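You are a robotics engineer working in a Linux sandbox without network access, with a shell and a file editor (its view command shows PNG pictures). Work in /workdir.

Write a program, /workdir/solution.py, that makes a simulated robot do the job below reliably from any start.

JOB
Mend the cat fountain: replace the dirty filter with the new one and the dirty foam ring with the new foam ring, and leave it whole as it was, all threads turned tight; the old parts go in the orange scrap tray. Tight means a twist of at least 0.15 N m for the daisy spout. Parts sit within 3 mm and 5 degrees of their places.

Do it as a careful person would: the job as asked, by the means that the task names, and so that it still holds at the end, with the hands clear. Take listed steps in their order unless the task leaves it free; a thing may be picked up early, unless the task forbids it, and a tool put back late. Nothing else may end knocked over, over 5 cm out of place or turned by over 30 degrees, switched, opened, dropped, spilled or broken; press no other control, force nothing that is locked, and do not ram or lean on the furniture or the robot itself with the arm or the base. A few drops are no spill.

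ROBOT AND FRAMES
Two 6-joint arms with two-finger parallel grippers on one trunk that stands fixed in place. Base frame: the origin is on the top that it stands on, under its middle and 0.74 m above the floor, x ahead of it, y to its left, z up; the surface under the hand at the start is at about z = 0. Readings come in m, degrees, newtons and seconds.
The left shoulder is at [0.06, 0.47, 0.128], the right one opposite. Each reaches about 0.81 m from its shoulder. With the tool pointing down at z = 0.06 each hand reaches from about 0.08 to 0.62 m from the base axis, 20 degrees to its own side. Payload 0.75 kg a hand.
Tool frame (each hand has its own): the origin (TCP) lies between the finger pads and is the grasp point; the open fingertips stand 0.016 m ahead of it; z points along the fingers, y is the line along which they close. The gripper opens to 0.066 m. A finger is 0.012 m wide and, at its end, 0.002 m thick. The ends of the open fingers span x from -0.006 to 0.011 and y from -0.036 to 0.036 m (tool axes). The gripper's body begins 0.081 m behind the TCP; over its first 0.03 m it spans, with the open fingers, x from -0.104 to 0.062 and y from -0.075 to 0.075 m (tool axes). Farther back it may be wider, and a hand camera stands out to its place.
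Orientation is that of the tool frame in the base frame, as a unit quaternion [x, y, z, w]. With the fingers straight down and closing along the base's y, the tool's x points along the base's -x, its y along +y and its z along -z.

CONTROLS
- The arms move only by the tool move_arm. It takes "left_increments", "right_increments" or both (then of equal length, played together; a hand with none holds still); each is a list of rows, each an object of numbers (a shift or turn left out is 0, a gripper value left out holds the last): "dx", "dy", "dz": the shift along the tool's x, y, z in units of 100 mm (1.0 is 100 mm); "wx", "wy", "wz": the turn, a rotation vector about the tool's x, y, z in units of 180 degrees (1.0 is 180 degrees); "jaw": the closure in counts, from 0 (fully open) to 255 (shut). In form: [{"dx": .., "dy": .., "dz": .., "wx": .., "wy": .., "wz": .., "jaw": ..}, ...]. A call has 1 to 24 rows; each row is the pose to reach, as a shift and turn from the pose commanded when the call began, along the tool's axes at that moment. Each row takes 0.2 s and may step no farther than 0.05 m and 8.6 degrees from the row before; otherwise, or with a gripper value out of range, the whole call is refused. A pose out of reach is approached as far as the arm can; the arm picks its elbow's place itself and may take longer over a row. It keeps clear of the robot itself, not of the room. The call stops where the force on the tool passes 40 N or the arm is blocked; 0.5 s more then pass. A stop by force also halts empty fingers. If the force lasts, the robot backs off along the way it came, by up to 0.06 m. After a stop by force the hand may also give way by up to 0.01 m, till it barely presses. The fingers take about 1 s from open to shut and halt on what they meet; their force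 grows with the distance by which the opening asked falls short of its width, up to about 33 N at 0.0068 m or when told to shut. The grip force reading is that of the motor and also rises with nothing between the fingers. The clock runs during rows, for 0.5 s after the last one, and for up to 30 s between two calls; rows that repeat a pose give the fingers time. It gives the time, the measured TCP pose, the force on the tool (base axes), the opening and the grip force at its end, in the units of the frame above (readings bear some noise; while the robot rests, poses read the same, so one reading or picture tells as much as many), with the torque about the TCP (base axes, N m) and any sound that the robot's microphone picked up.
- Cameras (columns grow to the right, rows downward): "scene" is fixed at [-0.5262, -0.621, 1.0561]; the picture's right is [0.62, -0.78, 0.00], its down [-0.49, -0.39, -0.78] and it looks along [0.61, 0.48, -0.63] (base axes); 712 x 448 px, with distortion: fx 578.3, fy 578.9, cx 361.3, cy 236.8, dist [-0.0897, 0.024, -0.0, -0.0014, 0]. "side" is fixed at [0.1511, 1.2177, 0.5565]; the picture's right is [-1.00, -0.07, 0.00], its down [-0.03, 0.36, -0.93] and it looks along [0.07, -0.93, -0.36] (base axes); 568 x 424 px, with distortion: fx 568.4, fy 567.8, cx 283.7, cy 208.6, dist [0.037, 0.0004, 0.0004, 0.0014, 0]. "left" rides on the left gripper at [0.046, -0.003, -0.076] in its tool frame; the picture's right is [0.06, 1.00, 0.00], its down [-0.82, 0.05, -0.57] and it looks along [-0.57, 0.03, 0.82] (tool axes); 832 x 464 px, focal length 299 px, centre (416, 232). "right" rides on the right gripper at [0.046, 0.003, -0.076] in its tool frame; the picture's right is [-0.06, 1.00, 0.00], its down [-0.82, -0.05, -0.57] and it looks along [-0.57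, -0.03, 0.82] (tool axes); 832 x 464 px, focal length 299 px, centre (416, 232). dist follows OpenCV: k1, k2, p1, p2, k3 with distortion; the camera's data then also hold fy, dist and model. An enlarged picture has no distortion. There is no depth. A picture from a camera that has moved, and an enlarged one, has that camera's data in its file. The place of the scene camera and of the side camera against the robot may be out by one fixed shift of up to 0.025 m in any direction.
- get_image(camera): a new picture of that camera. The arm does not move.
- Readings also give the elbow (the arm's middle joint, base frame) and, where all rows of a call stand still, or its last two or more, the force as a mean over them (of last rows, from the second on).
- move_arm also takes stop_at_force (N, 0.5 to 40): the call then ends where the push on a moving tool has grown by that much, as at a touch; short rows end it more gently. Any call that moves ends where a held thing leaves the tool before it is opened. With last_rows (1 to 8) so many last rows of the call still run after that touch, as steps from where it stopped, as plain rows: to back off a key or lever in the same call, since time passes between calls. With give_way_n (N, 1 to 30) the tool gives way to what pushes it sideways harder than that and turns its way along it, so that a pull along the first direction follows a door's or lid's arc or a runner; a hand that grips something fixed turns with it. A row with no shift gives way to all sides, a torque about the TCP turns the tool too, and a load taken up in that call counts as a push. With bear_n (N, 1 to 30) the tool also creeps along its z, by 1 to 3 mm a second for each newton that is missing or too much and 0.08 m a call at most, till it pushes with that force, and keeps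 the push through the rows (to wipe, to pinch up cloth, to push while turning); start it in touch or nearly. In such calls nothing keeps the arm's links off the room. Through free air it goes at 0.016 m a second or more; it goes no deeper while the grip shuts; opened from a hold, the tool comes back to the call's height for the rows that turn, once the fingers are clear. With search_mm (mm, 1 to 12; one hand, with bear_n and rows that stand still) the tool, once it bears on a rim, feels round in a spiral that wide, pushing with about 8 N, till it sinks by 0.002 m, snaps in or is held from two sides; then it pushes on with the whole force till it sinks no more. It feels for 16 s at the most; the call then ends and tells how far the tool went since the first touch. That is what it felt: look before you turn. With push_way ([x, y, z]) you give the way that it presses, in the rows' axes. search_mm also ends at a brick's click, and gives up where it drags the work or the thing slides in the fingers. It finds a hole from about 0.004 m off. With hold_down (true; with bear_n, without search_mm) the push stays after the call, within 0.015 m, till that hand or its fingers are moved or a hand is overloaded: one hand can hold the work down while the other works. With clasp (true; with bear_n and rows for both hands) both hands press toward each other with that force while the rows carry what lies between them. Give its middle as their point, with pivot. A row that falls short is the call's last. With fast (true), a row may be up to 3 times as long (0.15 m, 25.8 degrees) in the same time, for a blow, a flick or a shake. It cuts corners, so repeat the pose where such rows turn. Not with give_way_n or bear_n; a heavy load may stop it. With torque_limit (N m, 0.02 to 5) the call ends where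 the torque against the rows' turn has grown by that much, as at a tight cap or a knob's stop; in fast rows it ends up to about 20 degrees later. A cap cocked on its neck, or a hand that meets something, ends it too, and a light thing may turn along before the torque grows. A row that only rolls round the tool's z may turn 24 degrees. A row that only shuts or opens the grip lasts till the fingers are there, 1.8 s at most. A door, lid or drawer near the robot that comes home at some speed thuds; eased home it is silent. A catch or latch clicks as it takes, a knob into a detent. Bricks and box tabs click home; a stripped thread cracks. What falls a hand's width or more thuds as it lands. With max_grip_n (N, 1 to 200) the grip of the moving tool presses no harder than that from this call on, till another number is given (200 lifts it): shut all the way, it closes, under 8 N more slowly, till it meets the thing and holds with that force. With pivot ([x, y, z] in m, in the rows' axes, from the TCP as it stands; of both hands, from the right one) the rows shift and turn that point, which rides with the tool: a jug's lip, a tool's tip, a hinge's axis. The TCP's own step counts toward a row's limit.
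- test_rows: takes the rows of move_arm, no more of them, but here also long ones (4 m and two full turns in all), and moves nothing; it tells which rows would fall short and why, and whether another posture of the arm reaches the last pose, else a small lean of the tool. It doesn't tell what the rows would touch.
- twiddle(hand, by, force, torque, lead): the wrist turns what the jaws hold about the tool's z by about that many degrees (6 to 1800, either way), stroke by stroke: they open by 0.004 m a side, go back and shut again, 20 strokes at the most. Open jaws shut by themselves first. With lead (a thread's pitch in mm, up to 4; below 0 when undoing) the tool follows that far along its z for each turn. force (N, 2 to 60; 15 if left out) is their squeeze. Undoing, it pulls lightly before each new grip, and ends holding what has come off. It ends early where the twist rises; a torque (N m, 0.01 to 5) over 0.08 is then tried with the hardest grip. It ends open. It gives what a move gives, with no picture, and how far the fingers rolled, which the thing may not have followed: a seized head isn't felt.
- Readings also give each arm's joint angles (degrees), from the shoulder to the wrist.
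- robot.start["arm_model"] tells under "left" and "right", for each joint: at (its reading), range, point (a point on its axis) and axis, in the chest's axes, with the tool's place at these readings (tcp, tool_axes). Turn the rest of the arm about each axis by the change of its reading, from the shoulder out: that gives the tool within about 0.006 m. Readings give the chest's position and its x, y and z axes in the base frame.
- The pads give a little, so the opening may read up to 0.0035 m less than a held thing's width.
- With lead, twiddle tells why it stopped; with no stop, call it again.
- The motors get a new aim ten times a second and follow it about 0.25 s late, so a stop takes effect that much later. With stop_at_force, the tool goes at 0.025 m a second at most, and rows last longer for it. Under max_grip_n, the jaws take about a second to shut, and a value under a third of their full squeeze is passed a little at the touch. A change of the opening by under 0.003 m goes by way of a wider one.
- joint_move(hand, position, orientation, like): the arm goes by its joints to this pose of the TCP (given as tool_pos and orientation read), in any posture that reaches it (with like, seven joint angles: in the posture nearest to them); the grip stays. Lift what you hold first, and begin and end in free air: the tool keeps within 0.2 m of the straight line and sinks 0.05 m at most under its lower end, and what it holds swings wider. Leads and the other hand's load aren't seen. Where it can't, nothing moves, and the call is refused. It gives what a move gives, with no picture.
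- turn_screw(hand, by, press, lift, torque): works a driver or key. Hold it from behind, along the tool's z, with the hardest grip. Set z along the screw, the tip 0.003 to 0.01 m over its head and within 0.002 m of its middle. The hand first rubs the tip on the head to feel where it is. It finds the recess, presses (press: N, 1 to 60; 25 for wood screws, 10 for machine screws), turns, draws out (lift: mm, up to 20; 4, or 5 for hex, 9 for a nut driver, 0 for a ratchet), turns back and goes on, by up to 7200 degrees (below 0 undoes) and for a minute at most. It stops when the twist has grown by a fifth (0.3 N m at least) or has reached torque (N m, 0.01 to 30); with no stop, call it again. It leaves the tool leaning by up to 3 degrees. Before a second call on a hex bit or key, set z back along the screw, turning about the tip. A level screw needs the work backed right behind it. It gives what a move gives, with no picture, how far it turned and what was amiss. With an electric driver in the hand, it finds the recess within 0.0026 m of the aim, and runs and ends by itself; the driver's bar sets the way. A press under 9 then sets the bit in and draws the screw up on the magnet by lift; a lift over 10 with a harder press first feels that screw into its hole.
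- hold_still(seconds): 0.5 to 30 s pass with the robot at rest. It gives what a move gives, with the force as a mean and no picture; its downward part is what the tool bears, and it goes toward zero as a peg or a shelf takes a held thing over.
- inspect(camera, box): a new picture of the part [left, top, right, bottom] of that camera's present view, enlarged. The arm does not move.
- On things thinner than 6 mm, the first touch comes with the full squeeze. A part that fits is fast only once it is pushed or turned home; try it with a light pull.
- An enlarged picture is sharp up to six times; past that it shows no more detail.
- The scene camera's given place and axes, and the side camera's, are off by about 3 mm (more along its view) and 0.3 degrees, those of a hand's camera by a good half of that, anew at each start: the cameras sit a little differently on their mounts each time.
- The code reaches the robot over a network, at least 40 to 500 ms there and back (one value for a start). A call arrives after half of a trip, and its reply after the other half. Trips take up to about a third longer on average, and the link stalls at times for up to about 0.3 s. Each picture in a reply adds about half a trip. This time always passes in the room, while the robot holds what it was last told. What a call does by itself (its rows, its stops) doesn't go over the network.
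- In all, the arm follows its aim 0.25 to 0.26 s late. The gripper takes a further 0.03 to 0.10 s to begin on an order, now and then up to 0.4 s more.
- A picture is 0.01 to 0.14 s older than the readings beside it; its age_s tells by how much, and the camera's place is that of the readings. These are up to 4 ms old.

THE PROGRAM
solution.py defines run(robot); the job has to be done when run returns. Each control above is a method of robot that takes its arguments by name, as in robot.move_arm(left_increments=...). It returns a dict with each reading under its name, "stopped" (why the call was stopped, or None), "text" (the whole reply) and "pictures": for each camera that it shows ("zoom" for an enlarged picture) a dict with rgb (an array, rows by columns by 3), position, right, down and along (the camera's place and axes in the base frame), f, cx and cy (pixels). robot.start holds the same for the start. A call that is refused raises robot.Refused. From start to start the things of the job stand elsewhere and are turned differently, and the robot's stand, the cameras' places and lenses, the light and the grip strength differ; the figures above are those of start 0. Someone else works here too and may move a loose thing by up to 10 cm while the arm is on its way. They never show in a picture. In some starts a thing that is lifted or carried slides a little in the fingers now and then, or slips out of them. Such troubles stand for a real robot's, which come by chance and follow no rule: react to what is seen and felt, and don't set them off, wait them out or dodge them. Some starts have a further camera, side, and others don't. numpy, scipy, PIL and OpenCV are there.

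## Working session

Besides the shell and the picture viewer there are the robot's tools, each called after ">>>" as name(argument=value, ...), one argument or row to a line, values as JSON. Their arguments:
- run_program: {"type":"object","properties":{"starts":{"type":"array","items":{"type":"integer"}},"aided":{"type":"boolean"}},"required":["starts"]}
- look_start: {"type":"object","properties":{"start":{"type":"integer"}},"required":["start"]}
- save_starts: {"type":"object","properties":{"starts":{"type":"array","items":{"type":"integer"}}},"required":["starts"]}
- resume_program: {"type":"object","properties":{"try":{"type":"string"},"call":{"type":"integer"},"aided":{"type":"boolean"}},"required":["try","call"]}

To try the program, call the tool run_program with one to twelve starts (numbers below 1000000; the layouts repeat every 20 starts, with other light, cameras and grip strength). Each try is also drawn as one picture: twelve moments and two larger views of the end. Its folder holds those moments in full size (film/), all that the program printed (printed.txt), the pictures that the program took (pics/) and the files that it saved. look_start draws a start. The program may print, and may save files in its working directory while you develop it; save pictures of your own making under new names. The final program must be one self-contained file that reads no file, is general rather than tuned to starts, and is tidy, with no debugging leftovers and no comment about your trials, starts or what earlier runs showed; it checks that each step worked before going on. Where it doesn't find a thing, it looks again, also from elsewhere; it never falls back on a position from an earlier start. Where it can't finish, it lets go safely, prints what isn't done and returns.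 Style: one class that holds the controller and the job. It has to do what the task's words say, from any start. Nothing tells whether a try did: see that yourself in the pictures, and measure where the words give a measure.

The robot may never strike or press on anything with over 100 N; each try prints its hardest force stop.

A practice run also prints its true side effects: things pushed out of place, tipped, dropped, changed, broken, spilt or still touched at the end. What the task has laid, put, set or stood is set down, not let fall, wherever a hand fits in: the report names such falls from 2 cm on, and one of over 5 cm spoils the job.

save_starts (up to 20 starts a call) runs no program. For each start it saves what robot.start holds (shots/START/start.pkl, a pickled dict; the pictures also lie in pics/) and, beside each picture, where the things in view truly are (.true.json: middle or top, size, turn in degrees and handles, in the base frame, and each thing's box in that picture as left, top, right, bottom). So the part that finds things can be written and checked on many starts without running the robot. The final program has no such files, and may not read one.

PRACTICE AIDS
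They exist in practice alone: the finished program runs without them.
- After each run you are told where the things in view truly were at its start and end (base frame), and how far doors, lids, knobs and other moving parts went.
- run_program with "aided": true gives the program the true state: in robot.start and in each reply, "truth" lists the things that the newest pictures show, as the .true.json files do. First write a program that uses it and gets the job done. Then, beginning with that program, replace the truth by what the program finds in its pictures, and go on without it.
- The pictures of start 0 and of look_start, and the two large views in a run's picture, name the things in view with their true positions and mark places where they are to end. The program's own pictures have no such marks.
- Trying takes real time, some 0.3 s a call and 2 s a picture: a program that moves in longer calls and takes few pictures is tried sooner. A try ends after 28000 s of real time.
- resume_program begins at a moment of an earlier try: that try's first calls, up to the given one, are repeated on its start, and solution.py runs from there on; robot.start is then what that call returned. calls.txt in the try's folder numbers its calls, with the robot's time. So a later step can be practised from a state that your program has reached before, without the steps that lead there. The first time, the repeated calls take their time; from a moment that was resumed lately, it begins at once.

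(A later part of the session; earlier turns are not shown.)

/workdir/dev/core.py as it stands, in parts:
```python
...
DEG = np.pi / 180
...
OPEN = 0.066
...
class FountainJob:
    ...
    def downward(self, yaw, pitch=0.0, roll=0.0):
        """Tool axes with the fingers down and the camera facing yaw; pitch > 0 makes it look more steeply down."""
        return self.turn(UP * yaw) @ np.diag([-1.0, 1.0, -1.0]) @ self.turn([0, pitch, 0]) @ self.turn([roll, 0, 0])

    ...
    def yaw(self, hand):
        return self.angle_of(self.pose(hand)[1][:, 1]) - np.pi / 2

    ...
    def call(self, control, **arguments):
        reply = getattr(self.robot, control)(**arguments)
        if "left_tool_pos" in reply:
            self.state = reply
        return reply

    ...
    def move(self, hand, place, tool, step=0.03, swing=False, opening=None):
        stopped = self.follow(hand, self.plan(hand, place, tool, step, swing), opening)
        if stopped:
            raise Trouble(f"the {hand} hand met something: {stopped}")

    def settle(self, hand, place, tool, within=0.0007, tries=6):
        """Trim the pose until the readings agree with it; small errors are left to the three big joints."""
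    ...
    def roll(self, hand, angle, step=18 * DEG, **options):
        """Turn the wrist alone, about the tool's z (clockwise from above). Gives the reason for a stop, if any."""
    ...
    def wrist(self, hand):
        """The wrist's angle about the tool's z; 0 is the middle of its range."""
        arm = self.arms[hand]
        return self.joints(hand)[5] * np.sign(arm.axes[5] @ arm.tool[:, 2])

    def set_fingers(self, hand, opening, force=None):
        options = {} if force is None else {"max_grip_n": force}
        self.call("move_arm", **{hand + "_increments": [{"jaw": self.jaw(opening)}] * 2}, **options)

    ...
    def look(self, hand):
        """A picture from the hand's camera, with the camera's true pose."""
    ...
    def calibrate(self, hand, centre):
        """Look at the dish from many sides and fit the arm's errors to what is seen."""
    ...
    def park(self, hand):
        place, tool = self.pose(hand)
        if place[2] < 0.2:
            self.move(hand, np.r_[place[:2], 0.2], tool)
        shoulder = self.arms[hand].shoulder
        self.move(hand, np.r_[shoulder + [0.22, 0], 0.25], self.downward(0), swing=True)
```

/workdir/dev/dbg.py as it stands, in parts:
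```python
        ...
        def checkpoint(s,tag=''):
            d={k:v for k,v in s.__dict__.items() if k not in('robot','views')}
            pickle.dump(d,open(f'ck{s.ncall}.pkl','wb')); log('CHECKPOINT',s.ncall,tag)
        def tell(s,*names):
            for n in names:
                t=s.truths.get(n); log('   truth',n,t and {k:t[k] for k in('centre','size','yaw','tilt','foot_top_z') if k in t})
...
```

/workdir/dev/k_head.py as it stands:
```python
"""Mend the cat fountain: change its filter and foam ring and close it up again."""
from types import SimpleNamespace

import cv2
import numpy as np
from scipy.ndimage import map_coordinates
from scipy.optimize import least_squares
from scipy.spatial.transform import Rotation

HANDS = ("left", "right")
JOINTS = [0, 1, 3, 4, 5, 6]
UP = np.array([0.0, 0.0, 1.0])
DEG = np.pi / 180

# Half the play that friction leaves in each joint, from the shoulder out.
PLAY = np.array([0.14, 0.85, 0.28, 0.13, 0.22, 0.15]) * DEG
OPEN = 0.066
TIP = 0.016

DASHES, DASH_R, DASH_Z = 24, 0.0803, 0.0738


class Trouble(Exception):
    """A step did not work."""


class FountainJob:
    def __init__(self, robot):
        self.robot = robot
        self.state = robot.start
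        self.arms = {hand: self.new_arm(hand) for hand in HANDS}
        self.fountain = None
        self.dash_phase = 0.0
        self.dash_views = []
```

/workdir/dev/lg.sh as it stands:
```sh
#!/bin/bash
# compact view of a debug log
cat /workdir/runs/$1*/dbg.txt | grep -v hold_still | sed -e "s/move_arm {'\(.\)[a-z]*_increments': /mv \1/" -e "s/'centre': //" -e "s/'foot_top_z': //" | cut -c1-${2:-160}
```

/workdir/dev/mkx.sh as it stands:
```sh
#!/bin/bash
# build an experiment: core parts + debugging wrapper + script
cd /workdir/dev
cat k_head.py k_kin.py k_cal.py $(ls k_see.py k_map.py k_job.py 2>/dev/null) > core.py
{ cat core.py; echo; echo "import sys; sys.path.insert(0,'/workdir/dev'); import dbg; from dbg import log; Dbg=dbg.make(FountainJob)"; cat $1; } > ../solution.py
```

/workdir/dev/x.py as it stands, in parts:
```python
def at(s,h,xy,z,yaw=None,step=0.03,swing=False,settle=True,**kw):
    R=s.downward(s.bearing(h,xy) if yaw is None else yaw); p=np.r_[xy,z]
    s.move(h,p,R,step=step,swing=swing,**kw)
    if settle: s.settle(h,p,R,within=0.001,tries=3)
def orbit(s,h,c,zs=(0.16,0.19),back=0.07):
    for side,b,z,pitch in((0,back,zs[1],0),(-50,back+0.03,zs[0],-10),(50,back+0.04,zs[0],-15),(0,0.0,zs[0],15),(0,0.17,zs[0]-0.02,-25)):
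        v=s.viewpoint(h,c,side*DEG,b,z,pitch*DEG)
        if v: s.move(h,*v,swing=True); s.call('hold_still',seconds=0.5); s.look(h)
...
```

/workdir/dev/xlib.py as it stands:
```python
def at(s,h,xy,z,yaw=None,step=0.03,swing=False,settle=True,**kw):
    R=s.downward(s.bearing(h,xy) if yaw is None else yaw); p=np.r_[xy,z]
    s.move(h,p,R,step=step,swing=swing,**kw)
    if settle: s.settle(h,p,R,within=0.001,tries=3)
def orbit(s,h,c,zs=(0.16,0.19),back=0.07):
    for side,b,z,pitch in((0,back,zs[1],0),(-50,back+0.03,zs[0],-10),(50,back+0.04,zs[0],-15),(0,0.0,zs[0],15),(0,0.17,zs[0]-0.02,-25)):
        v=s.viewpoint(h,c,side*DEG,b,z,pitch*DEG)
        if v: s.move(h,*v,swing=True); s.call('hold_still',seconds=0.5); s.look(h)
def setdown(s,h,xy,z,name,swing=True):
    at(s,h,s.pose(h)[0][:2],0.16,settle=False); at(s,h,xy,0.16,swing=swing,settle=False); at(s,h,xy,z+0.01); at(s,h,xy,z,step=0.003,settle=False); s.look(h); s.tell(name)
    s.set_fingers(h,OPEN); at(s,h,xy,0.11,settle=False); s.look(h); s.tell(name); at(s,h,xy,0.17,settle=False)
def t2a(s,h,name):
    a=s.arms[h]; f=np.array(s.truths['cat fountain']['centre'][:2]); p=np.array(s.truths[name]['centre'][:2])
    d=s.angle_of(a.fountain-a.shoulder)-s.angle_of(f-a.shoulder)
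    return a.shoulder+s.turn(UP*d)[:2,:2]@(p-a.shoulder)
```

```bash
cd /workdir; bash dev/lg.sh 013 260 | grep -v look | sed -e "s/'size': \[[^]]*\], //" | awk '/truth cat/ {printf " | F %s %s %s\n", $4,$5,$8; next} /truth daisy/ {printf "      S %s %s %s %s %s %s", $4,$5,$8,$10,$11,$12; next} {print}'
```

```text
#105 t=193 mv l15} p [236.1  97.1 196.3] tilt [ 0.3 -0.4] yaw 5 F [6.9, -13.9, 3.6] Mz 0.0 gap 52.1 13.2 
#106 t=196 mv l14} p [236.1  98.1 192.4] tilt [ 0.1 -0.4] yaw -64 F [1.8, -3.2, 0.4] Mz 0.01 gap 52.1 13.8 
#107 t=197 mv l1} p [236.4  98.3 192.3] tilt [ 0.3 -0.4] yaw -64 F [1.1, -2.7, 4.1] Mz -0.03 gap 52.1 13.8 
#108 t=198 mv l1} p [236.4  98.7 190.7] tilt [ 0.1 -0.2] yaw -64 F [-0.4, -0.3, 2.7] Mz 0.06 gap 52.1 13.6 
#109 t=202 mv l15} p [237.3  98.9 188.3] tilt [0.  0.2] yaw 12 F [-0.5, 0.7, 2.6] Mz -0.04 gap 52.1 13.0 
#110 t=205 mv l15} p [236.6  98.9 188.2] tilt [-0.2  0.2] yaw 85 F [-4.5, 7.6, -3.3] Mz 0.02 gap 52.1 14.0 
#111 t=206 mv l1} p [236.1  98.9 188.5] tilt [-0.2  0.1] yaw 85 F [0.2, -3.4, -5.1] Mz 0.04 gap 52.1 13.4 
#112 t=207 mv l1} p [236.7  98.8 190.4] tilt [-0.3  0. ] yaw 85 F [-0.8, 0.3, -7.1] Mz 0.04 gap 51.7 13.3 
#113 t=208 mv l1} p [237.8  98.3 167. ] tilt [ 0.1 -0.6] yaw 86 F [-0.4, -0.5, 4.6] Mz -0.02 gap 52.0 13.8 
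#114 t=209 mv l1} p [236.5  98.9 162.3] tilt [ 0.3 -0.2] yaw 86 F [1.0, -0.9, 4.6] Mz 0.01 gap 51.7 13.7 
      S {[0.237, 0.094, -22.0, 1, [0.11, 0.17]}#116 t=211 mv l8} p [236.4  99.  144.8] tilt [-0.   0.2] yaw 85 F [0.2, -1.4, 5.8] Mz 0.01 gap 51.7 13.7 
      S {[0.237, 0.094, -22.0, 1, [0.092, 0.153]}#119 inspect {'camera': 'side', 'box': [308, 173, 380, 228]} {'7.66 times; it has an f, cx and cy of its own': ''}
CHECKPOINT 119 
#120 t=213 mv l5, 'torque_limit': 0.2} p [237.2  98.8 142. ] tilt [0.1 0.4] yaw 26 F [0.1, -0.4, 3.9] Mz 0.03 gap 51.7 13.0 
      S {[0.238, 0.094, -81.0, 0, [0.09, 0.15]} | F {[0.238, 0.094, -87.0,
#122 t=215 mv l5, 'torque_limit': 0.2} p [237.1  98.7 141.5] tilt [-0.   0.2] yaw -34 F [1.5, -3.5, 7.3] Mz 0.0 gap 51.7 13.3 
      S {[0.238, 0.094, -141.0, 0, [0.09, 0.149]} | F {[0.238, 0.094, -87.0,
#124 t=217 mv l5, 'torque_limit': 0.2} p [236.7  98.2 140.9] tilt [-0.   0.3] yaw -94 F [-1.1, 3.1, 2.3] Mz 0.05 gap 51.6 13.2 
      S {[0.238, 0.094, 159.0, 0, [0.089, 0.149]} | F {[0.238, 0.094, -87.0,
#126 t=219 mv l5, 'torque_limit': 0.2} p [236.1  98.3 140.1] tilt [-0.2  0.5] yaw -154 F [0.6, -1.5, 6.1] Mz 0.04 gap 51.6 12.4 
      S {[0.238, 0.094, 99.0, 0, [0.089, 0.148]} | F {[0.238, 0.094, -87.0,
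#128 t=221 mv l5, 'torque_limit': 0.2} p [236.2  99.2 139.5] tilt [-0.2  0.7] yaw -214 F [-0.3, 1.5, 4.4] Mz 0.04 gap 51.6 12.4 
      S {[0.238, 0.094, 39.0, 0, [0.088, 0.148]} | F {[0.238, 0.094, -87.0,
#130 t=222 mv l2} p [236.1  99.2 139.3] tilt [-0.2  0.7] yaw -215 F [-1.1, 2.6, 1.9] Mz 0.07 gap 65.9 0.0 
#131 t=225 mv l9} p [235.8  99.4 138.7] tilt [-0.3  0.8] yaw -57 F [-1.2, 3.9, 1.1] Mz -0.01 gap 65.9 0.1 
#132 t=227 mv l8} p [236.   99.1 138.3] tilt [-0.3  0.7] yaw 85 F [1.3, -1.8, 4.0] Mz -0.02 gap 65.9 0.0 
#133 t=228 mv l1} p [236.1  97.6 139.9] tilt [-0.2  0.3] yaw 85 F [0.0, -1.2, -6.9] Mz -0.04 gap 65.9 0.1 
#134 t=229 mv l1} p [236.3  98.1 143.7] tilt [ 0.  -0.1] yaw 85 F [6.1, -14.2, 1.2] Mz 0.0 gap 65.9 0.1 
#135 t=230 mv l1} p [236.3  98.7 143. ] tilt [ 0.  -0.1] yaw 85 F [0.8, -3.8, 4.5] Mz 0.04 gap 65.9 0.0 
#136 t=231 mv l2, 'max_grip_n': 15} p [236.3  98.8 142.8] tilt [-0. -0.] yaw 85 F [1.0, -2.1, 4.1] Mz -0.01 gap 53.4 15.2 
      S {[0.238, 0.094, 39.0, 0, [0.088, 0.148]}CHECKPOINT 137 
#138 t=233 mv l5, 'torque_limit': 0.2} p [236.5  99.1 142.3] tilt [ 0.1 -0.1] yaw 26 F [-0.1, -0.3, 1.3] Mz 0.03 gap 53.5 15.5 
      S {[0.238, 0.094, -20.0, 0, [0.088, 0.147]} | F {[0.238, 0.094, -87.0,
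#140 t=235 mv l5, 'torque_limit': 0.2} p [236.6  99.1 141.8] tilt [ 0.  -0.1] yaw -34 F [0.0, -2.9, 3.4] Mz 0.04 gap 53.4 15.4 
      S {[0.238, 0.095, -81.0, 0, [0.087, 0.147]} | F {[0.238, 0.094, -88.0,
#142 t=237 mv l5, 'torque_limit': 0.2} p [236.6  98.9 141.4] tilt [ 0.  -0.1] yaw -94 F [-0.8, 1.0, 0.7] Mz 0.04 gap 53.4 15.5 
      S {[0.238, 0.095, -141.0, 0, [0.087, 0.146]} | F {[0.238, 0.095, -88.0,
#144 t=239 mv l5, 'torque_limit': 0.2} p [236.5  99.  140.9] tilt [-0.1  0. ] yaw -154 F [0.3, 0.0, -0.2] Mz 0.06 gap 53.5 15.4 
      S {[0.238, 0.095, 159.0, 0, [0.086, 0.146]} | F {[0.238, 0.095, -88.0,
#146 t=241 mv l5, 'torque_limit': 0.2} p [236.3  99.  140.3] tilt [0.1 0. ] yaw -214 F [-0.1, -1.2, 1.4] Mz 0.05 gap 53.4 15.5 
      S {[0.238, 0.095, 100.0, 0, [0.086, 0.145]} | F {[0.238, 0.095, -88.0,
#148 t=242 mv l2} p [236.3  99.1 140.1] tilt [0.  0.1] yaw -214 F [0.4, -0.2, 2.1] Mz 0.04 gap 66.0 0.0 
#149 t=245 mv l9} p [236.3  99.3 139.6] tilt [-0.1  0. ] yaw -56 F [-1.5, 4.4, -0.9] Mz -0.02 gap 66.0 0.0 
#150 t=247 mv l8} p [236.   99.4 139.5] tilt [-0.2  0.2] yaw 85 F [2.1, -4.5, 3.9] Mz 0.0 gap 66.0 0.0 
#151 t=248 mv l1} p [236.6  98.5 141.5] tilt [-0.  0.] yaw 85 F [-4.7, 9.8, -1.9] Mz -0.01 gap 66.0 0.1 
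#152 t=249 mv l1} p [237.3  97.5 141.4] tilt [-0.1 -0.3] yaw 85 F [0.5, 1.6, 1.8] Mz 0.0 gap 66.0 0.1 
#153 t=250 mv l1} p [236.5  98.7 140.1] tilt [-0.  0.] yaw 85 F [1.7, -1.6, 4.2] Mz 0.0 gap 66.0 0.2 
#154 t=251 mv l2, 'max_grip_n': 15} p [236.4 100.1 137.7] tilt [-0.1  0.4] yaw 85 F [-2.7, 5.8, 0.2] Mz 0.04 gap 51.9 12.6 
      S {[0.238, 0.095, 100.0, 0, [0.086, 0.145]}CHECKPOINT 155 
#156 t=253 mv l5, 'torque_limit': 0.2} p [237.1  99.7 137.2] tilt [0.1 0.3] yaw 26 F [1.6, 0.3, -0.1] Mz 0.03 gap 51.9 12.3 
      S {[0.237, 0.095, 40.0, 0, [0.085, 0.145]} | F {[0.237, 0.095, -88.0,
#158 t=255 mv l5, 'torque_limit': 0.2} p [236.3  99.5 136.6] tilt [-0.   0.2] yaw -34 F [-1.3, 0.9, 0.5] Mz 0.04 gap 51.9 13.1 
      S {[0.237, 0.095, -20.0, 0, [0.085, 0.144]} | F {[0.237, 0.095, -88.0,
#160 t=257 mv l5, 'torque_limit': 0.2} p [235.3  99.3 135.8] tilt [-0.1  0.4] yaw -94 F [-2.3, 2.5, 0.2] Mz 0.06 gap 51.7 12.7 
      S {[0.236, 0.096, -80.0, 0, [0.084, 0.144]} | F {[0.236, 0.096, -89.0,
#162 t=259 mv l5, 'torque_limit': 0.2} p [234.8  99.4 135.5] tilt [-0.2  0.5] yaw -154 F [-1.5, 3.8, -0.8] Mz 0.06 gap 51.7 12.6 
      S {[0.236, 0.095, -140.0, 0, [0.084, 0.143]} | F {[0.236, 0.096, -89.0,
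#164 t=261 mv l5, 'torque_limit': 0.2} p [234.7 100.6 134.8] tilt [-0.4  0.8] yaw -214 F [-1.1, 1.9, 3.3] Mz -0.01 gap 51.6 16.3 
      S {[0.236, 0.096, 160.0, 0, [0.083, 0.143]} | F {[0.236, 0.096, -89.0,
#166 t=263 mv l2} p [234.9 100.6 134.7] tilt [-0.3  0.9] yaw -214 F [-3.7, 5.7, 0.9] Mz -0.01 gap 66.3 0.0 
#167 t=265 mv l9} p [234.9 100.4 134.6] tilt [-0.3  0.7] yaw -57 F [-5.5, 8.4, -2.2] Mz -0.01 gap 66.3 0.0 
#168 t=268 mv l8} p [235.2  99.5 134.2] tilt [-0.3  0.6] yaw 84 F [-0.3, -0.1, 0.0] Mz 0.04 gap 66.3 0.0 
#169 t=268 mv l1} p [236.   99.8 137.2] tilt [-0.1  0.2] yaw 85 F [0.4, -1.7, -5.3] Mz -0.01 gap 66.3 0.1 
#170 t=269 mv l1} p [238.4  97.4 140.3] tilt [ 0.3 -0.3] yaw 86 F [-4.9, 10.2, -3.7] Mz 0.04 gap 66.3 0.1 
#171 t=270 mv l1} p [236.7  96.6 139.9] tilt [ 0.3 -0.3] yaw 85 F [2.1, -2.7, 4.7] Mz 0.02 gap 66.3 0.1 
#172 t=271 mv l1} p [235.8  98.7 137.6] tilt [0.  0.1] yaw 85 F [0.3, -1.6, 5.2] Mz 0.04 gap 66.3 0.1 
#173 t=272 mv l1} p [236.4  99.2 136.2] tilt [-0.1  0.2] yaw 85 F [-5.3, 9.2, -1.3] Mz 0.07 gap 66.3 0.2 
#174 t=272 mv l1} p [236.8  99.  136.6] tilt [-0.1  0.4] yaw 85 F [-4.7, 9.0, -3.5] Mz 0.03 gap 66.3 0.0 
#175 t=274 mv l2, 'max_grip_n': 15} p [235.   98.6 136.9] tilt [-0.3  0.2] yaw 85 F [-3.5, 5.6, 1.5] Mz -0.01 gap 53.4 16.4 
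      S {[0.237, 0.096, 160.0, 0, [0.083, 0.143]}CHECKPOINT 176 
#177 t=276 mv l5, 'torque_limit': 0.2} p [235.1  98.2 136.6] tilt [-0.3  0.4] yaw 26 F [-4.6, 7.7, -0.5] Mz 0.05 gap 53.4 16.1 
      S {[0.237, 0.095, 101.0, 0, [0.083, 0.142]} | F {[0.237, 0.095, -88.0,
#179 t=278 mv l5, 'torque_limit': 0.2} p [235.6  98.7 136.2] tilt [-0.2  0.5] yaw -34 F [-4.6, 5.9, -0.7] Mz 0.05 gap 53.4 15.9 
      S {[0.238, 0.093, 41.0, 0, [0.082, 0.142]} | F {[0.238, 0.093, -88.0,
#181 t=280 mv l5, 'torque_limit': 0.2} p [236.9  99.  135.9] tilt [-0.   0.3] yaw -94 F [-1.4, 2.0, 1.4] Mz 0.06 gap 53.4 15.6 
      S {[0.238, 0.093, -19.0, 0, [0.082, 0.141]} | F {[0.238, 0.093, -88.0,
#183 t=282 mv l5, 'torque_limit': 0.2} p [237.4  99.  135.6] tilt [-0.1  0.3] yaw -117 F [-2.1, 4.7, -0.3] Mz -0.18 gap 53.3 16.6 {'stopped': 'stopped in row 4 (left hand): the torque grew by the amount asked; the commanded pose is now the measured one', 'stop
      S {[0.238, 0.093, -40.0, 0, [0.082, 0.141]} | F {[0.238, 0.093, -95.0,
CHECKPOINT 184 
```

```bash
cd /workdir/dev; cat > x8.py <<'EOF'
def run(robot):
    s=Dbg(robot,'/workdir/runs/013_start3/ck184.pkl'); h='left'; c=s.arms[h].fountain
    def st(d,n):
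        for k in range(n):
            r=s.call('move_arm',left_increments=[{'wz':d/180}]*3); s.look(h)
            log('@',d,'wrist %.2f'%np.degrees(s.wrist(h)),'Mz',r['left_moment'],'F',r['left_ft_force'],'spout',s.truths['daisy spout']['yaw'],'fount',s.truths['cat fountain']['yaw'],s.truths['cat fountain']['centre'])
    st(0,1); st(0.5,12); st(2,2); st(-0.5,12); st(-2,5); st(-10,2); st(10,2); st(1,16)
EOF
cat xlib.py x8.py > x.py; bash mkx.sh x.py
```

```text
(no output)
```

>>> resume_program(
  try="013_start3",
  call=184,
  aided=true,
)

```text
start 3: the program ran to its end; ended at 357 s after 104 calls; force stops 0; side effects: fount daisy is still touched; picture: runs/014_start3/film.png
truly, at the start (base frame, m): cat fountain middle [0.238, 0.094, 0.047], turned -87.0 degrees; new foam ring middle [0.076, 0.19, 0.009], turned -86.0 degrees; new filter middle [0.068, 0.289, 0.007], turned -86.0 degrees; drinking dish middle [0.238, 0.094, 0.084], turned -87.0 degrees; daisy spout middle [0.238, 0.094, 0.111], turned -87.0 degrees; orange scrap tray top [0.21, -0.26, 0.004], turned -90.0 degrees; leaflet middle [0.54, 0.017, 0.133], turned -102.0 degrees; orange scrap tray middle [0.21, -0.26, 0.013], turned -90.0 degrees; small scrubbing brush middle [0.579, 0.503, 0.042], turned -75.0 degrees
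truly, at the end (base frame, m): cat fountain middle [0.239, 0.094, 0.047], turned -108.0 degrees; new foam ring middle [0.076, 0.19, 0.009], turned -86.0 degrees; new filter middle [0.068, 0.289, 0.007], turned -86.0 degrees; drinking dish middle [0.238, 0.094, 0.084], turned -108.0 degrees; daisy spout middle [0.239, 0.094, 0.111], turned -63.0 degrees; orange scrap tray top [0.21, -0.26, 0.004], turned -90.0 degrees; leaflet middle [0.54, 0.017, 0.133], turned -102.0 degrees; orange scrap tray middle [0.21, -0.26, 0.013], turned -90.0 degrees; watering can middle [0.59, -0.46, 0.106], turned -90.0 degrees
```

```bash
cd /workdir; grep '^@' runs/014*/dbg.txt
```

```text
@ 0 wrist 63.17 Mz [-0.26, -0.04, -0.05] F [-1.3, 2.8, -0.2] spout -54.0 fount -108.0 [0.239, 0.094, 0.047]
@ 0.5 wrist 63.17 Mz [-0.14, -0.02, -0.03] F [-1.6, 1.7, -0.5] spout -54.0 fount -108.0 [0.239, 0.094, 0.047]
@ 0.5 wrist 63.76 Mz [0.35, 0.05, 0.0] F [2.0, -5.1, 4.6] spout -54.0 fount -108.0 [0.239, 0.094, 0.047]
@ 0.5 wrist 64.02 Mz [0.36, 0.31, 0.02] F [1.9, -3.2, 4.0] spout -55.0 fount -108.0 [0.239, 0.094, 0.047]
@ 0.5 wrist 64.64 Mz [0.39, 0.3, 0.06] F [0.9, -3.8, 2.5] spout -55.0 fount -108.0 [0.239, 0.094, 0.047]
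@ 0.5 wrist 65.33 Mz [0.37, 0.31, 0.09] F [1.9, -3.7, 3.3] spout -56.0 fount -108.0 [0.239, 0.094, 0.047]
@ 0.5 wrist 65.33 Mz [0.34, 0.26, 0.04] F [1.1, -3.2, 3.2] spout -56.0 fount -108.0 [0.239, 0.094, 0.047]
@ 0.5 wrist 66.01 Mz [0.37, 0.29, 0.05] F [2.5, -2.9, 3.3] spout -57.0 fount -108.0 [0.239, 0.094, 0.047]
@ 0.5 wrist 66.74 Mz [-0.4, -0.1, 0.13] F [-3.2, 5.9, 0.4] spout -58.0 fount -108.0 [0.239, 0.094, 0.047]
@ 0.5 wrist 67.17 Mz [0.32, 0.28, 0.08] F [2.3, -4.0, 2.8] spout -58.0 fount -108.0 [0.239, 0.094, 0.047]
@ 0.5 wrist 67.17 Mz [0.32, 0.28, 0.09] F [1.3, -3.0, 2.4] spout -58.0 fount -108.0 [0.239, 0.094, 0.047]
@ 0.5 wrist 67.69 Mz [0.35, 0.3, 0.13] F [2.1, -3.7, 3.0] spout -59.0 fount -108.0 [0.239, 0.094, 0.047]
@ 0.5 wrist 68.21 Mz [-0.37, -0.11, 0.16] F [-2.2, 5.9, -0.7] spout -59.0 fount -108.0 [0.239, 0.094, 0.047]
@ 2 wrist 69.97 Mz [0.16, 0.12, 0.22] F [0.0, -0.8, -0.6] spout -61.0 fount -108.0 [0.239, 0.094, 0.047]
@ 2 wrist 71.83 Mz [0.13, 0.1, 0.32] F [-0.8, -0.4, 0.2] spout -63.0 fount -108.0 [0.239, 0.094, 0.047]
@ -0.5 wrist 71.83 Mz [-0.55, -0.19, 0.17] F [-3.8, 7.4, -3.1] spout -63.0 fount -108.0 [0.239, 0.094, 0.047]
@ -0.5 wrist 71.83 Mz [0.23, 0.21, 0.04] F [1.4, -3.0, 1.7] spout -63.0 fount -108.0 [0.239, 0.094, 0.047]
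@ -0.5 wrist 71.75 Mz [-0.48, -0.12, -0.02] F [-4.2, 7.0, -2.2] spout -63.0 fount -108.0 [0.239, 0.094, 0.047]
@ -0.5 wrist 71.64 Mz [0.31, 0.26, -0.24] F [1.9, -3.4, 2.4] spout -63.0 fount -108.0 [0.239, 0.094, 0.047]
@ -0.5 wrist 71.27 Mz [-0.42, -0.35, -0.19] F [-3.9, 5.4, -0.2] spout -62.0 fount -108.0 [0.239, 0.094, 0.047]
@ -0.5 wrist 70.58 Mz [-0.52, -0.18, -0.16] F [-3.1, 5.7, -0.3] spout -62.0 fount -108.0 [0.239, 0.094, 0.047]
@ -0.5 wrist 70.32 Mz [0.36, 0.05, -0.2] F [2.2, -4.3, 3.1] spout -61.0 fount -108.0 [0.239, 0.094, 0.047]
@ -0.5 wrist 69.18 Mz [0.3, 0.26, -0.12] F [0.8, -2.8, 2.2] spout -60.0 fount -108.0 [0.239, 0.094, 0.047]
@ -0.5 wrist 69.10 Mz [0.38, 0.05, -0.14] F [1.3, -4.0, 2.0] spout -60.0 fount -108.0 [0.239, 0.094, 0.047]
@ -0.5 wrist 68.46 Mz [-0.49, -0.15, -0.07] F [-2.8, 7.7, -1.2] spout -60.0 fount -108.0 [0.239, 0.094, 0.047]
@ -0.5 wrist 67.78 Mz [0.23, 0.26, -0.08] F [1.7, -3.0, 1.5] spout -59.0 fount -108.0 [0.239, 0.094, 0.047]
@ -0.5 wrist 67.76 Mz [0.32, 0.05, -0.07] F [0.8, -3.2, 2.6] spout -59.0 fount -108.0 [0.239, 0.094, 0.047]
@ -2 wrist 65.33 Mz [-0.5, -0.1, -0.02] F [-2.5, 5.8, 0.4] spout -57.0 fount -108.0 [0.239, 0.094, 0.047]
@ -2 wrist 63.69 Mz [0.36, 0.07, -0.12] F [2.5, -4.9, 3.1] spout -55.0 fount -108.0 [0.239, 0.094, 0.047]
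@ -2 wrist 61.30 Mz [-0.45, -0.15, -0.02] F [-3.2, 5.8, 0.4] spout -53.0 fount -108.0 [0.239, 0.094, 0.047]
@ -2 wrist 59.17 Mz [0.34, 0.35, -0.05] F [2.5, -4.2, 4.4] spout -51.0 fount -108.0 [0.239, 0.094, 0.047]
@ -2 wrist 57.62 Mz [0.47, 0.13, -0.09] F [2.9, -6.9, 6.3] spout -49.0 fount -108.0 [0.239, 0.094, 0.047]
@ -10 wrist 47.57 Mz [-0.07, -0.2, -0.05] F [-0.4, 0.1, 0.7] spout -39.0 fount -108.0 [0.239, 0.094, 0.047]
@ -10 wrist 37.02 Mz [-0.36, -0.04, -0.03] F [-3.8, 8.0, -0.1] spout -29.0 fount -108.0 [0.239, 0.094, 0.047]
@ 10 wrist 46.81 Mz [-0.24, -0.17, 0.02] F [-3.3, 6.8, 0.1] spout -38.0 fount -108.0 [0.239, 0.094, 0.047]
@ 10 wrist 56.78 Mz [0.14, 0.15, 0.06] F [0.2, 0.1, 0.3] spout -48.0 fount -108.0 [0.239, 0.094, 0.047]
@ 1 wrist 57.61 Mz [0.22, 0.2, 0.09] F [0.6, -2.9, 1.2] spout -49.0 fount -108.0 [0.239, 0.094, 0.047]
@ 1 wrist 58.30 Mz [0.18, 0.19, 0.08] F [0.2, -2.3, 1.5] spout -50.0 fount -108.0 [0.239, 0.094, 0.047]
@ 1 wrist 59.49 Mz [0.39, 0.3, 0.07] F [1.3, -2.7, 2.7] spout -51.0 fount -108.0 [0.239, 0.094, 0.047]
@ 1 wrist 60.78 Mz [0.24, 0.3, 0.07] F [-0.1, -1.7, 0.8] spout -52.0 fount -108.0 [0.239, 0.094, 0.047]
@ 1 wrist 61.46 Mz [0.18, 0.23, 0.05] F [1.0, -2.2, 0.8] spout -53.0 fount -108.0 [0.239, 0.094, 0.047]
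@ 1 wrist 62.75 Mz [0.16, 0.21, 0.06] F [0.6, -2.2, -0.1] spout -54.0 fount -108.0 [0.239, 0.094, 0.047]
@ 1 wrist 63.53 Mz [0.23, 0.24, 0.07] F [0.0, -1.4, 0.1] spout -55.0 fount -108.0 [0.239, 0.094, 0.047]
@ 1 wrist 64.75 Mz [0.22, 0.22, 0.06] F [0.6, -1.8, -0.3] spout -56.0 fount -108.0 [0.239, 0.094, 0.047]
@ 1 wrist 65.50 Mz [0.19, 0.23, 0.04] F [0.9, -1.4, 1.0] spout -57.0 fount -108.0 [0.239, 0.094, 0.047]
@ 1 wrist 66.40 Mz [0.2, 0.22, 0.12] F [0.1, -2.3, 1.2] spout -58.0 fount -108.0 [0.239, 0.094, 0.047]
@ 1 wrist 67.43 Mz [0.17, 0.2, 0.14] F [0.5, -0.8, 0.2] spout -59.0 fount -108.0 [0.239, 0.094, 0.047]
@ 1 wrist 68.23 Mz [0.2, 0.18, 0.13] F [1.5, -1.6, 0.4] spout -60.0 fount -108.0 [0.239, 0.094, 0.047]
@ 1 wrist 68.99 Mz [0.19, 0.17, 0.17] F [-0.3, -2.4, -0.2] spout -61.0 fount -108.0 [0.239, 0.094, 0.047]
@ 1 wrist 69.62 Mz [0.21, 0.18, 0.23] F [0.4, -1.0, 0.1] spout -61.0 fount -108.0 [0.239, 0.094, 0.047]
@ 1 wrist 70.52 Mz [0.15, 0.12, 0.31] F [0.7, -0.8, 0.9] spout -62.0 fount -108.0 [0.239, 0.094, 0.047]
@ 1 wrist 71.14 Mz [0.2, 0.09, 0.32] F [-0.7, -1.7, 0.8] spout -63.0 fount -108.0 [0.239, 0.094, 0.047]
```

```bash
cd /workdir/dev; cat >> xlib.py <<'EOF'
def spot(s,h,r,taken):
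    f=np.array(s.truths['cat fountain']['centre'][:2]); best=None
    for x in np.arange(0.05,0.5,0.01):
        for y in np.arange(-0.3,0.72,0.01):
            p=np.array([x,y]); d=np.linalg.norm(p-s.arms[h].shoulder)
            if d<0.15+r or d>0.48: continue
            m=np.linalg.norm(p)-0.1-r
            for t in s.truths.values():
                if 'centre' not in t: continue
                a=np.radians(t['yaw']); q=np.array([[np.cos(a),np.sin(a)],[-np.sin(a),np.cos(a)]])@(p-t['centre'][:2]); hs=np.array(t['size'][:2])/2
                e=np.linalg.norm(q)-hs[0] if abs(hs[0]-hs[1])<0.003 else np.linalg.norm(np.maximum(abs(q)-hs,0))
                m=min(m,e-r)
            for q,rr in taken: m=min(m,np.linalg.norm(p-q)-r-rr)
            sc=min(m,0.05)-0.02*np.linalg.norm(p-f)
            if best is None or sc>best[0]: best=(sc,p)
    log('spot',best); taken.append((best[1],r)); return best[1]
EOF
cat > x9.py <<'EOF'
def run(robot):
    s=Dbg(robot); h='left'; s.park('right'); s.park('left')
    log('cal',s.calibrate(h,np.array(s.truths['cat fountain']['centre'][:2]))); c=s.arms[h].fountain; z=0.136
    taken=[]; dp=spot(s,h,0.097,taken); sp=spot(s,h,0.04,taken); s.taken=taken
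    at(s,h,c,0.18,swing=True); at(s,h,c,z,step=0.01)
    for k in range(4):
        s.roll(h,150*DEG-s.wrist(h)); R=s.downward(s.yaw(h)); s.settle(h,np.r_[c,z],R,tries=3)
        s.set_fingers(h,0,15)
        for i in range(3):
            z+=0.003*100/360; s.move(h,np.r_[c,z],s.downward(s.yaw(h)+100*DEG))
        if k<3: s.set_fingers(h,OPEN)
    s.move(h,np.r_[c,z+0.04],s.downward(s.yaw(h)),step=0.006); s.roll(h,-s.wrist(h)); s.look(h); s.tell('daisy spout','cat fountain')
    at(s,h,sp,0.19,swing=True,settle=False); at(s,h,sp,0.062); at(s,h,sp,0.0535,step=0.003,settle=False); s.set_fingers(h,OPEN); at(s,h,sp,0.19,settle=False)
    at(s,h,c,0.19,swing=True,settle=False); at(s,h,c,0.106,step=0.015); s.set_fingers(h,0,200); at(s,h,c,0.19,step=0.01,settle=False)
    at(s,h,dp,0.19,swing=True,settle=False); at(s,h,dp,0.052); at(s,h,dp,0.041,step=0.003,settle=False); s.set_fingers(h,OPEN); at(s,h,dp,0.19,settle=False)
    orbit(s,h,c); s.tell('cat fountain','new filter','new foam ring'); s.checkpoint()
EOF
cat xlib.py x9.py > x.py; bash mkx.sh x.py
```

```text
(no output)
```

>>> run_program(
  starts=[0,1,5,8,9,12,13,16,17],
  aided=true,
)

```text
start 0: the program ran to its end; ended at 223 s after 100 calls; force stops 0; side effects: none; picture: runs/015_start0/film.png
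truly, at the start (base frame, m): cat fountain middle [0.22, 0.212, 0.047], turned -108.0 degrees; new filter middle [0.217, 0.347, 0.007], turned -94.0 degrees; drinking dish middle [0.22, 0.212, 0.084], turned -108.0 degrees; daisy spout middle [0.22, 0.212, 0.111], turned -108.0 degrees; orange scrap tray top [0.279, -0.038, 0.004], turned 95.0 degrees; watering can middle [0.64, -0.41, 0.106], turned -90.0 degrees; leaflet middle [0.535, 0.13, 0.133], turned -108.0 degrees
truly, at the end (base frame, m): cat fountain middle [0.22, 0.212, 0.047], turned -108.0 degrees; new foam ring middle [0.205, 0.267, 0.02], turned -89.0 degrees; new filter middle [0.217, 0.347, 0.007], turned -94.0 degrees; filter cage middle [0.22, 0.213, 0.057], turned -108.0 degrees; drinking dish middle [0.369, 0.436, 0.02], turned -55.0 degrees; daisy spout middle [0.047, 0.28, 0.03], turned -176.0 degrees; orange scrap tray top [0.279, -0.038, 0.004], turned 95.0 degrees; orange scrap tray middle [0.279, -0.038, 0.013], turned 95.0 degrees; leaflet middle [0.535, 0.13, 0.133], turned -108.0 degrees; watering can middle [0.64, -0.41, 0.106], turned -90.0 degrees

start 1: the program ran to its end; ended at 269 s after 112 calls; force stops 0; side effects: none; picture: runs/015_start1/film.png
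truly, at the start (base frame, m): cat fountain middle [0.243, 0.106, 0.047], turned -42.0 degrees; new filter middle [0.208, 0.252, 0.007], turned -87.0 degrees; drinking dish middle [0.243, 0.106, 0.084], turned -42.0 degrees; daisy spout middle [0.243, 0.106, 0.111], turned -42.0 degrees; orange scrap tray top [0.31, -0.26, 0.004], turned -90.0 degrees; leaflet middle [0.541, 0.133, 0.133], turned -80.0 degrees; orange scrap tray middle [0.31, -0.26, 0.013], turned -90.0 degrees
truly, at the end (base frame, m): cat fountain middle [0.211, 0.15, 0.047], turned 62.0 degrees; new filter middle [0.207, 0.271, 0.007], turned -87.0 degrees; drinking dish middle [0.211, 0.15, 0.084], turned 61.0 degrees; daisy spout middle [0.211, 0.15, 0.114], turned 58.0 degrees; orange scrap tray top [0.31, -0.26, 0.004], turned -90.0 degrees; orange scrap tray middle [0.31, -0.26, 0.013], turned -90.0 degrees; leaflet middle [0.541, 0.133, 0.133], turned -80.0 degrees; watering can middle [0.69, -0.46, 0.106], turned -90.0 degrees

start 5: the program ran to its end; ended at 232 s after 111 calls; force stops 0; side effects: none; picture: runs/015_start5/film.png
truly, at the start (base frame, m): cat fountain middle [0.288, 0.165, 0.047], turned -103.0 degrees; new filter middle [0.219, 0.271, 0.007], turned -86.0 degrees; drinking dish middle [0.288, 0.165, 0.084], turned -103.0 degrees; daisy spout middle [0.288, 0.165, 0.111], turned -103.0 degrees; orange scrap tray top [0.21, -0.26, 0.004], turned -90.0 degrees; leaflet middle [0.549, 0.034, 0.133], turned -89.0 degrees; small scrubbing brush middle [0.579, 0.503, 0.042], turned -75.0 degrees; orange scrap tray middle [0.21, -0.26, 0.013], turned -90.0 degrees
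truly, at the end (base frame, m): cat fountain middle [0.288, 0.166, 0.047], turned -66.0 degrees; new foam ring middle [0.242, 0.133, 0.021], turned -42.0 degrees; new filter middle [0.219, 0.271, 0.007], turned -86.0 degrees; filter cage middle [0.288, 0.166, 0.057], turned -66.0 degrees; drinking dish middle [0.352, 0.394, 0.02], turned -28.0 degrees; daisy spout middle [0.092, 0.162, 0.03], turned -159.0 degrees; dirty filter middle [0.288, 0.166, 0.055], turned -66.0 degrees; dirty foam ring middle [0.288, 0.166, 0.039], turned -66.0 degrees; orange scrap tray top [0.21, -0.26, 0.004], turned -90.0 degrees; orange scrap tray middle [0.21, -0.26, 0.013], turned -90.0 degrees; watering can middle [0.59, -0.46, 0.106], turned -90.0 degrees; leaflet middle [0.549, 0.034, 0.133], turned -89.0 degrees

start 8: the program crashed; ended at 158 s after 75 calls; force stops 1, the hardest at 48 N; side effects: fount dish is still touched; fount daisy is still touched; picture: runs/015_start8/film.png
truly, at the start (base frame, m): cat fountain middle [0.186, 0.092, 0.047], turned -65.0 degrees; new foam ring middle [0.097, 0.083, 0.017], turned -99.0 degrees; new filter middle [0.092, 0.184, 0.007], turned -88.0 degrees; drinking dish middle [0.186, 0.092, 0.084], turned -65.0 degrees; daisy spout middle [0.186, 0.092, 0.111], turned -65.0 degrees; orange scrap tray top [0.31, -0.116, 0.004], turned -178.0 degrees; watering can middle [0.59, -0.56, 0.106], turned -90.0 degrees; leaflet middle [0.573, -0.157, 0.133], turned -93.0 degrees; orange scrap tray middle [0.31, -0.116, 0.013], turned -178.0 degrees; small scrubbing brush middle [0.579, 0.403, 0.042], turned -75.0 degrees
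truly, at the end (base frame, m): cat fountain middle [0.189, 0.277, 0.047], turned -89.0 degrees; new foam ring middle [0.101, 0.307, 0.041], turned -124.0 degrees; new filter middle [0.092, 0.184, 0.007], turned -88.0 degrees; drinking dish middle [0.189, 0.276, 0.084], turned -90.0 degrees; daisy spout middle [0.189, 0.277, 0.12], turned -132.0 degrees; orange scrap tray top [0.31, -0.116, 0.004], turned -178.0 degrees; watering can middle [0.59, -0.56, 0.106], turned -90.0 degrees; small scrubbing brush middle [0.579, 0.403, 0.042], turned -75.0 degrees; orange scrap tray middle [0.31, -0.116, 0.013], turned -178.0 degrees
Traceback (most recent call last):
  File "solution.py", line 464, in run
    at(s,h,sp,0.19,swing=True,settle=False); at(s,h,sp,0.062); at(s,h,sp,0.0535,step=0.003,settle=False); s.set_fingers(h,OPEN); at(s,h,sp,0.19,settle=False)
                                             ~~^^^^^^^^^^^^^^
  File "solution.py", line 423, in at
    s.move(h,p,R,step=step,swing=swing,**kw)
    ~~~~~~^^^^^^^^^^^^^^^^^^^^^^^^^^^^^^^^^^
  File "solution.py", line 205, in move
    raise Trouble(f"the {hand} hand met something: {stopped}")
<run_path>.Trouble: the left hand met something: stopped in row 7 (left hand): the force on the tool passed its limit at 48 N (the readings are from after the stop); the commanded pose is now the measured one

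start 9: the program ran to its end; ended at 243 s after 108 calls; force stops 0; side effects: none; picture: runs/015_start9/film.png
truly, at the start (base frame, m): cat fountain middle [0.147, 0.183, 0.047], turned -67.0 degrees; drinking dish middle [0.147, 0.183, 0.084], turned -67.0 degrees; daisy spout middle [0.147, 0.183, 0.111], turned -67.0 degrees; orange scrap tray top [0.196, -0.126, 0.004], turned -156.0 degrees; watering can middle [0.49, -0.51, 0.106], turned -90.0 degrees; small scrubbing brush middle [0.479, 0.453, 0.042], turned -75.0 degrees; orange scrap tray middle [0.196, -0.126, 0.013], turned -156.0 degrees
truly, at the end (base frame, m): cat fountain middle [0.147, 0.182, 0.047], turned -67.0 degrees; new foam ring middle [0.157, 0.126, 0.02], turned -93.0 degrees; new filter middle [0.178, 0.23, 0.035], turned -107.0 degrees; filter cage middle [0.148, 0.182, 0.057], turned -67.0 degrees; drinking dish middle [0.302, 0.38, 0.02], turned -13.0 degrees; daisy spout middle [0.238, 0.561, 0.03], turned 9.0 degrees; dirty filter middle [0.148, 0.183, 0.055], turned -67.0 degrees; orange scrap tray top [0.196, -0.126, 0.004], turned -156.0 degrees; watering can middle [0.49, -0.51, 0.106], turned -90.0 degrees; orange scrap tray middle [0.196, -0.126, 0.013], turned -156.0 degrees; leaflet middle [0.451, -0.025, 0.133], turned -98.0 degrees; small scrubbing brush middle [0.479, 0.453, 0.042], turned -75.0 degrees

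start 12: the program ran to its end; ended at 237 s after 108 calls; force stops 0; side effects: fount bowl is still touched; fount dish is still touched; fount daisy is still touched; picture: runs/015_start12/film.png
truly, at the start (base frame, m): cat fountain middle [0.309, 0.245, 0.047], turned -52.0 degrees; new filter middle [0.25, 0.352, 0.007], turned -96.0 degrees; drinking dish middle [0.309, 0.245, 0.084], turned -52.0 degrees; daisy spout middle [0.309, 0.245, 0.111], turned -52.0 degrees; orange scrap tray top [0.31, -0.21, 0.004], turned -90.0 degrees; watering can middle [0.69, -0.41, 0.106], turned -90.0 degrees; orange scrap tray middle [0.31, -0.21, 0.013], turned -90.0 degrees
truly, at the end (base frame, m): cat fountain middle [0.188, 0.308, 0.047], turned -32.0 degrees; new filter middle [0.234, 0.42, 0.007], turned -137.0 degrees; drinking dish middle [0.189, 0.307, 0.084], turned -32.0 degrees; daisy spout middle [0.188, 0.308, 0.117], turned -24.0 degrees; orange scrap tray top [0.31, -0.21, 0.004], turned -90.0 degrees; orange scrap tray middle [0.31, -0.21, 0.013], turned -90.0 degrees; leaflet middle [0.602, 0.185, 0.133], turned -96.0 degrees; watering can middle [0.69, -0.41, 0.106], turned -90.0 degrees

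start 13: the program ran to its end; ended at 209 s after 91 calls; force stops 0; side effects: none; picture: runs/015_start13/film.png
truly, at the start (base frame, m): cat fountain middle [0.084, 0.247, 0.047], turned -83.0 degrees; new foam ring middle [0.282, 0.007, 0.009], turned -7.0 degrees; new filter middle [0.134, 0.297, 0.015], turned -58.0 degrees; drinking dish middle [0.084, 0.247, 0.084], turned -83.0 degrees; daisy spout middle [0.084, 0.247, 0.111], turned -83.0 degrees; orange scrap tray top [0.228, -0.109, 0.004], turned -117.0 degrees; watering can middle [0.54, -0.51, 0.106], turned -90.0 degrees; small scrubbing brush middle [0.529, 0.453, 0.042], turned -75.0 degrees; orange scrap tray middle [0.228, -0.109, 0.013], turned -117.0 degrees; leaflet middle [0.48, 0.031, 0.133], turned -99.0 degrees
truly, at the end (base frame, m): cat fountain middle [0.084, 0.246, 0.047], turned -82.0 degrees; new foam ring middle [0.282, 0.007, 0.009], turned -7.0 degrees; new filter middle [0.126, 0.285, 0.036], turned -31.0 degrees; filter cage middle [0.084, 0.247, 0.058], turned -81.0 degrees; drinking dish middle [0.303, 0.363, 0.02], turned -21.0 degrees; daisy spout middle [0.235, 0.129, 0.03], turned -92.0 degrees; dirty filter middle [0.084, 0.247, 0.055], turned -82.0 degrees; orange scrap tray top [0.228, -0.109, 0.004], turned -117.0 degrees; watering can middle [0.54, -0.51, 0.106], turned -90.0 degrees; orange scrap tray middle [0.228, -0.109, 0.013], turned -117.0 degrees; leaflet middle [0.48, 0.031, 0.133], turned -99.0 degrees

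start 16: the program ran to its end; ended at 207 s after 104 calls; force stops 0; side effects: none; picture: runs/015_start16/film.png
truly, at the start (base frame, m): cat fountain middle [0.246, 0.187, 0.047], turned -56.0 degrees; new foam ring middle [0.196, 0.114, 0.017], turned -79.0 degrees; drinking dish middle [0.246, 0.187, 0.084], turned -56.0 degrees; daisy spout middle [0.246, 0.187, 0.111], turned -56.0 degrees; orange scrap tray top [0.246, -0.102, 0.004], turned 119.0 degrees; watering can middle [0.59, -0.56, 0.106], turned -90.0 degrees; leaflet middle [0.516, -0.134, 0.133], turned -95.0 degrees; small scrubbing brush middle [0.579, 0.403, 0.042], turned -75.0 degrees; orange scrap tray middle [0.246, -0.102, 0.013], turned 119.0 degrees
truly, at the end (base frame, m): cat fountain middle [0.246, 0.187, 0.047], turned -56.0 degrees; new foam ring middle [0.196, 0.113, 0.017], turned -78.0 degrees; new filter middle [0.193, 0.208, 0.037], turned -95.0 degrees; filter cage middle [0.247, 0.187, 0.058], turned -56.0 degrees; drinking dish middle [0.317, 0.419, 0.02], turned -11.0 degrees; daisy spout middle [0.066, 0.248, 0.03], turned -118.0 degrees; dirty filter middle [0.246, 0.187, 0.055], turned -56.0 degrees; dirty foam ring middle [0.246, 0.187, 0.039], turned -56.0 degrees; orange scrap tray top [0.246, -0.102, 0.004], turned 119.0 degrees; watering can middle [0.59, -0.56, 0.106], turned -90.0 degrees; leaflet middle [0.516, -0.134, 0.133], turned -95.0 degrees; orange scrap tray middle [0.246, -0.102, 0.013], turned 119.0 degrees; small scrubbing brush middle [0.579, 0.403, 0.042], turned -75.0 degrees

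start 17: the program ran to its end; ended at 212 s after 105 calls; force stops 0; side effects: none; picture: runs/015_start17/film.png
truly, at the start (base frame, m): cat fountain middle [0.29, 0.15, 0.047], turned -26.0 degrees; new filter middle [0.223, 0.208, 0.015], turned -87.0 degrees; drinking dish middle [0.29, 0.15, 0.084], turned -26.0 degrees; daisy spout middle [0.29, 0.15, 0.111], turned -26.0 degrees; orange scrap tray top [0.26, -0.26, 0.004], turned -90.0 degrees; orange scrap tray middle [0.26, -0.26, 0.013], turned -90.0 degrees; leaflet middle [0.612, 0.037, 0.133], turned -89.0 degrees
truly, at the end (base frame, m): cat fountain middle [0.29, 0.149, 0.047], turned -25.0 degrees; new foam ring middle [0.255, 0.105, 0.02], turned -81.0 degrees; new filter middle [0.218, 0.211, 0.07], turned -86.0 degrees; filter cage middle [0.29, 0.149, 0.057], turned -25.0 degrees; drinking dish middle [0.366, 0.382, 0.02], turned 13.0 degrees; daisy spout middle [0.099, 0.172, 0.03], turned -87.0 degrees; dirty filter middle [0.29, 0.149, 0.055], turned -25.0 degrees; dirty foam ring middle [0.29, 0.149, 0.039], turned -25.0 degrees; orange scrap tray top [0.26, -0.26, 0.004], turned -90.0 degrees; orange scrap tray middle [0.26, -0.26, 0.013], turned -90.0 degrees; watering can middle [0.64, -0.46, 0.106], turned -90.0 degrees
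```

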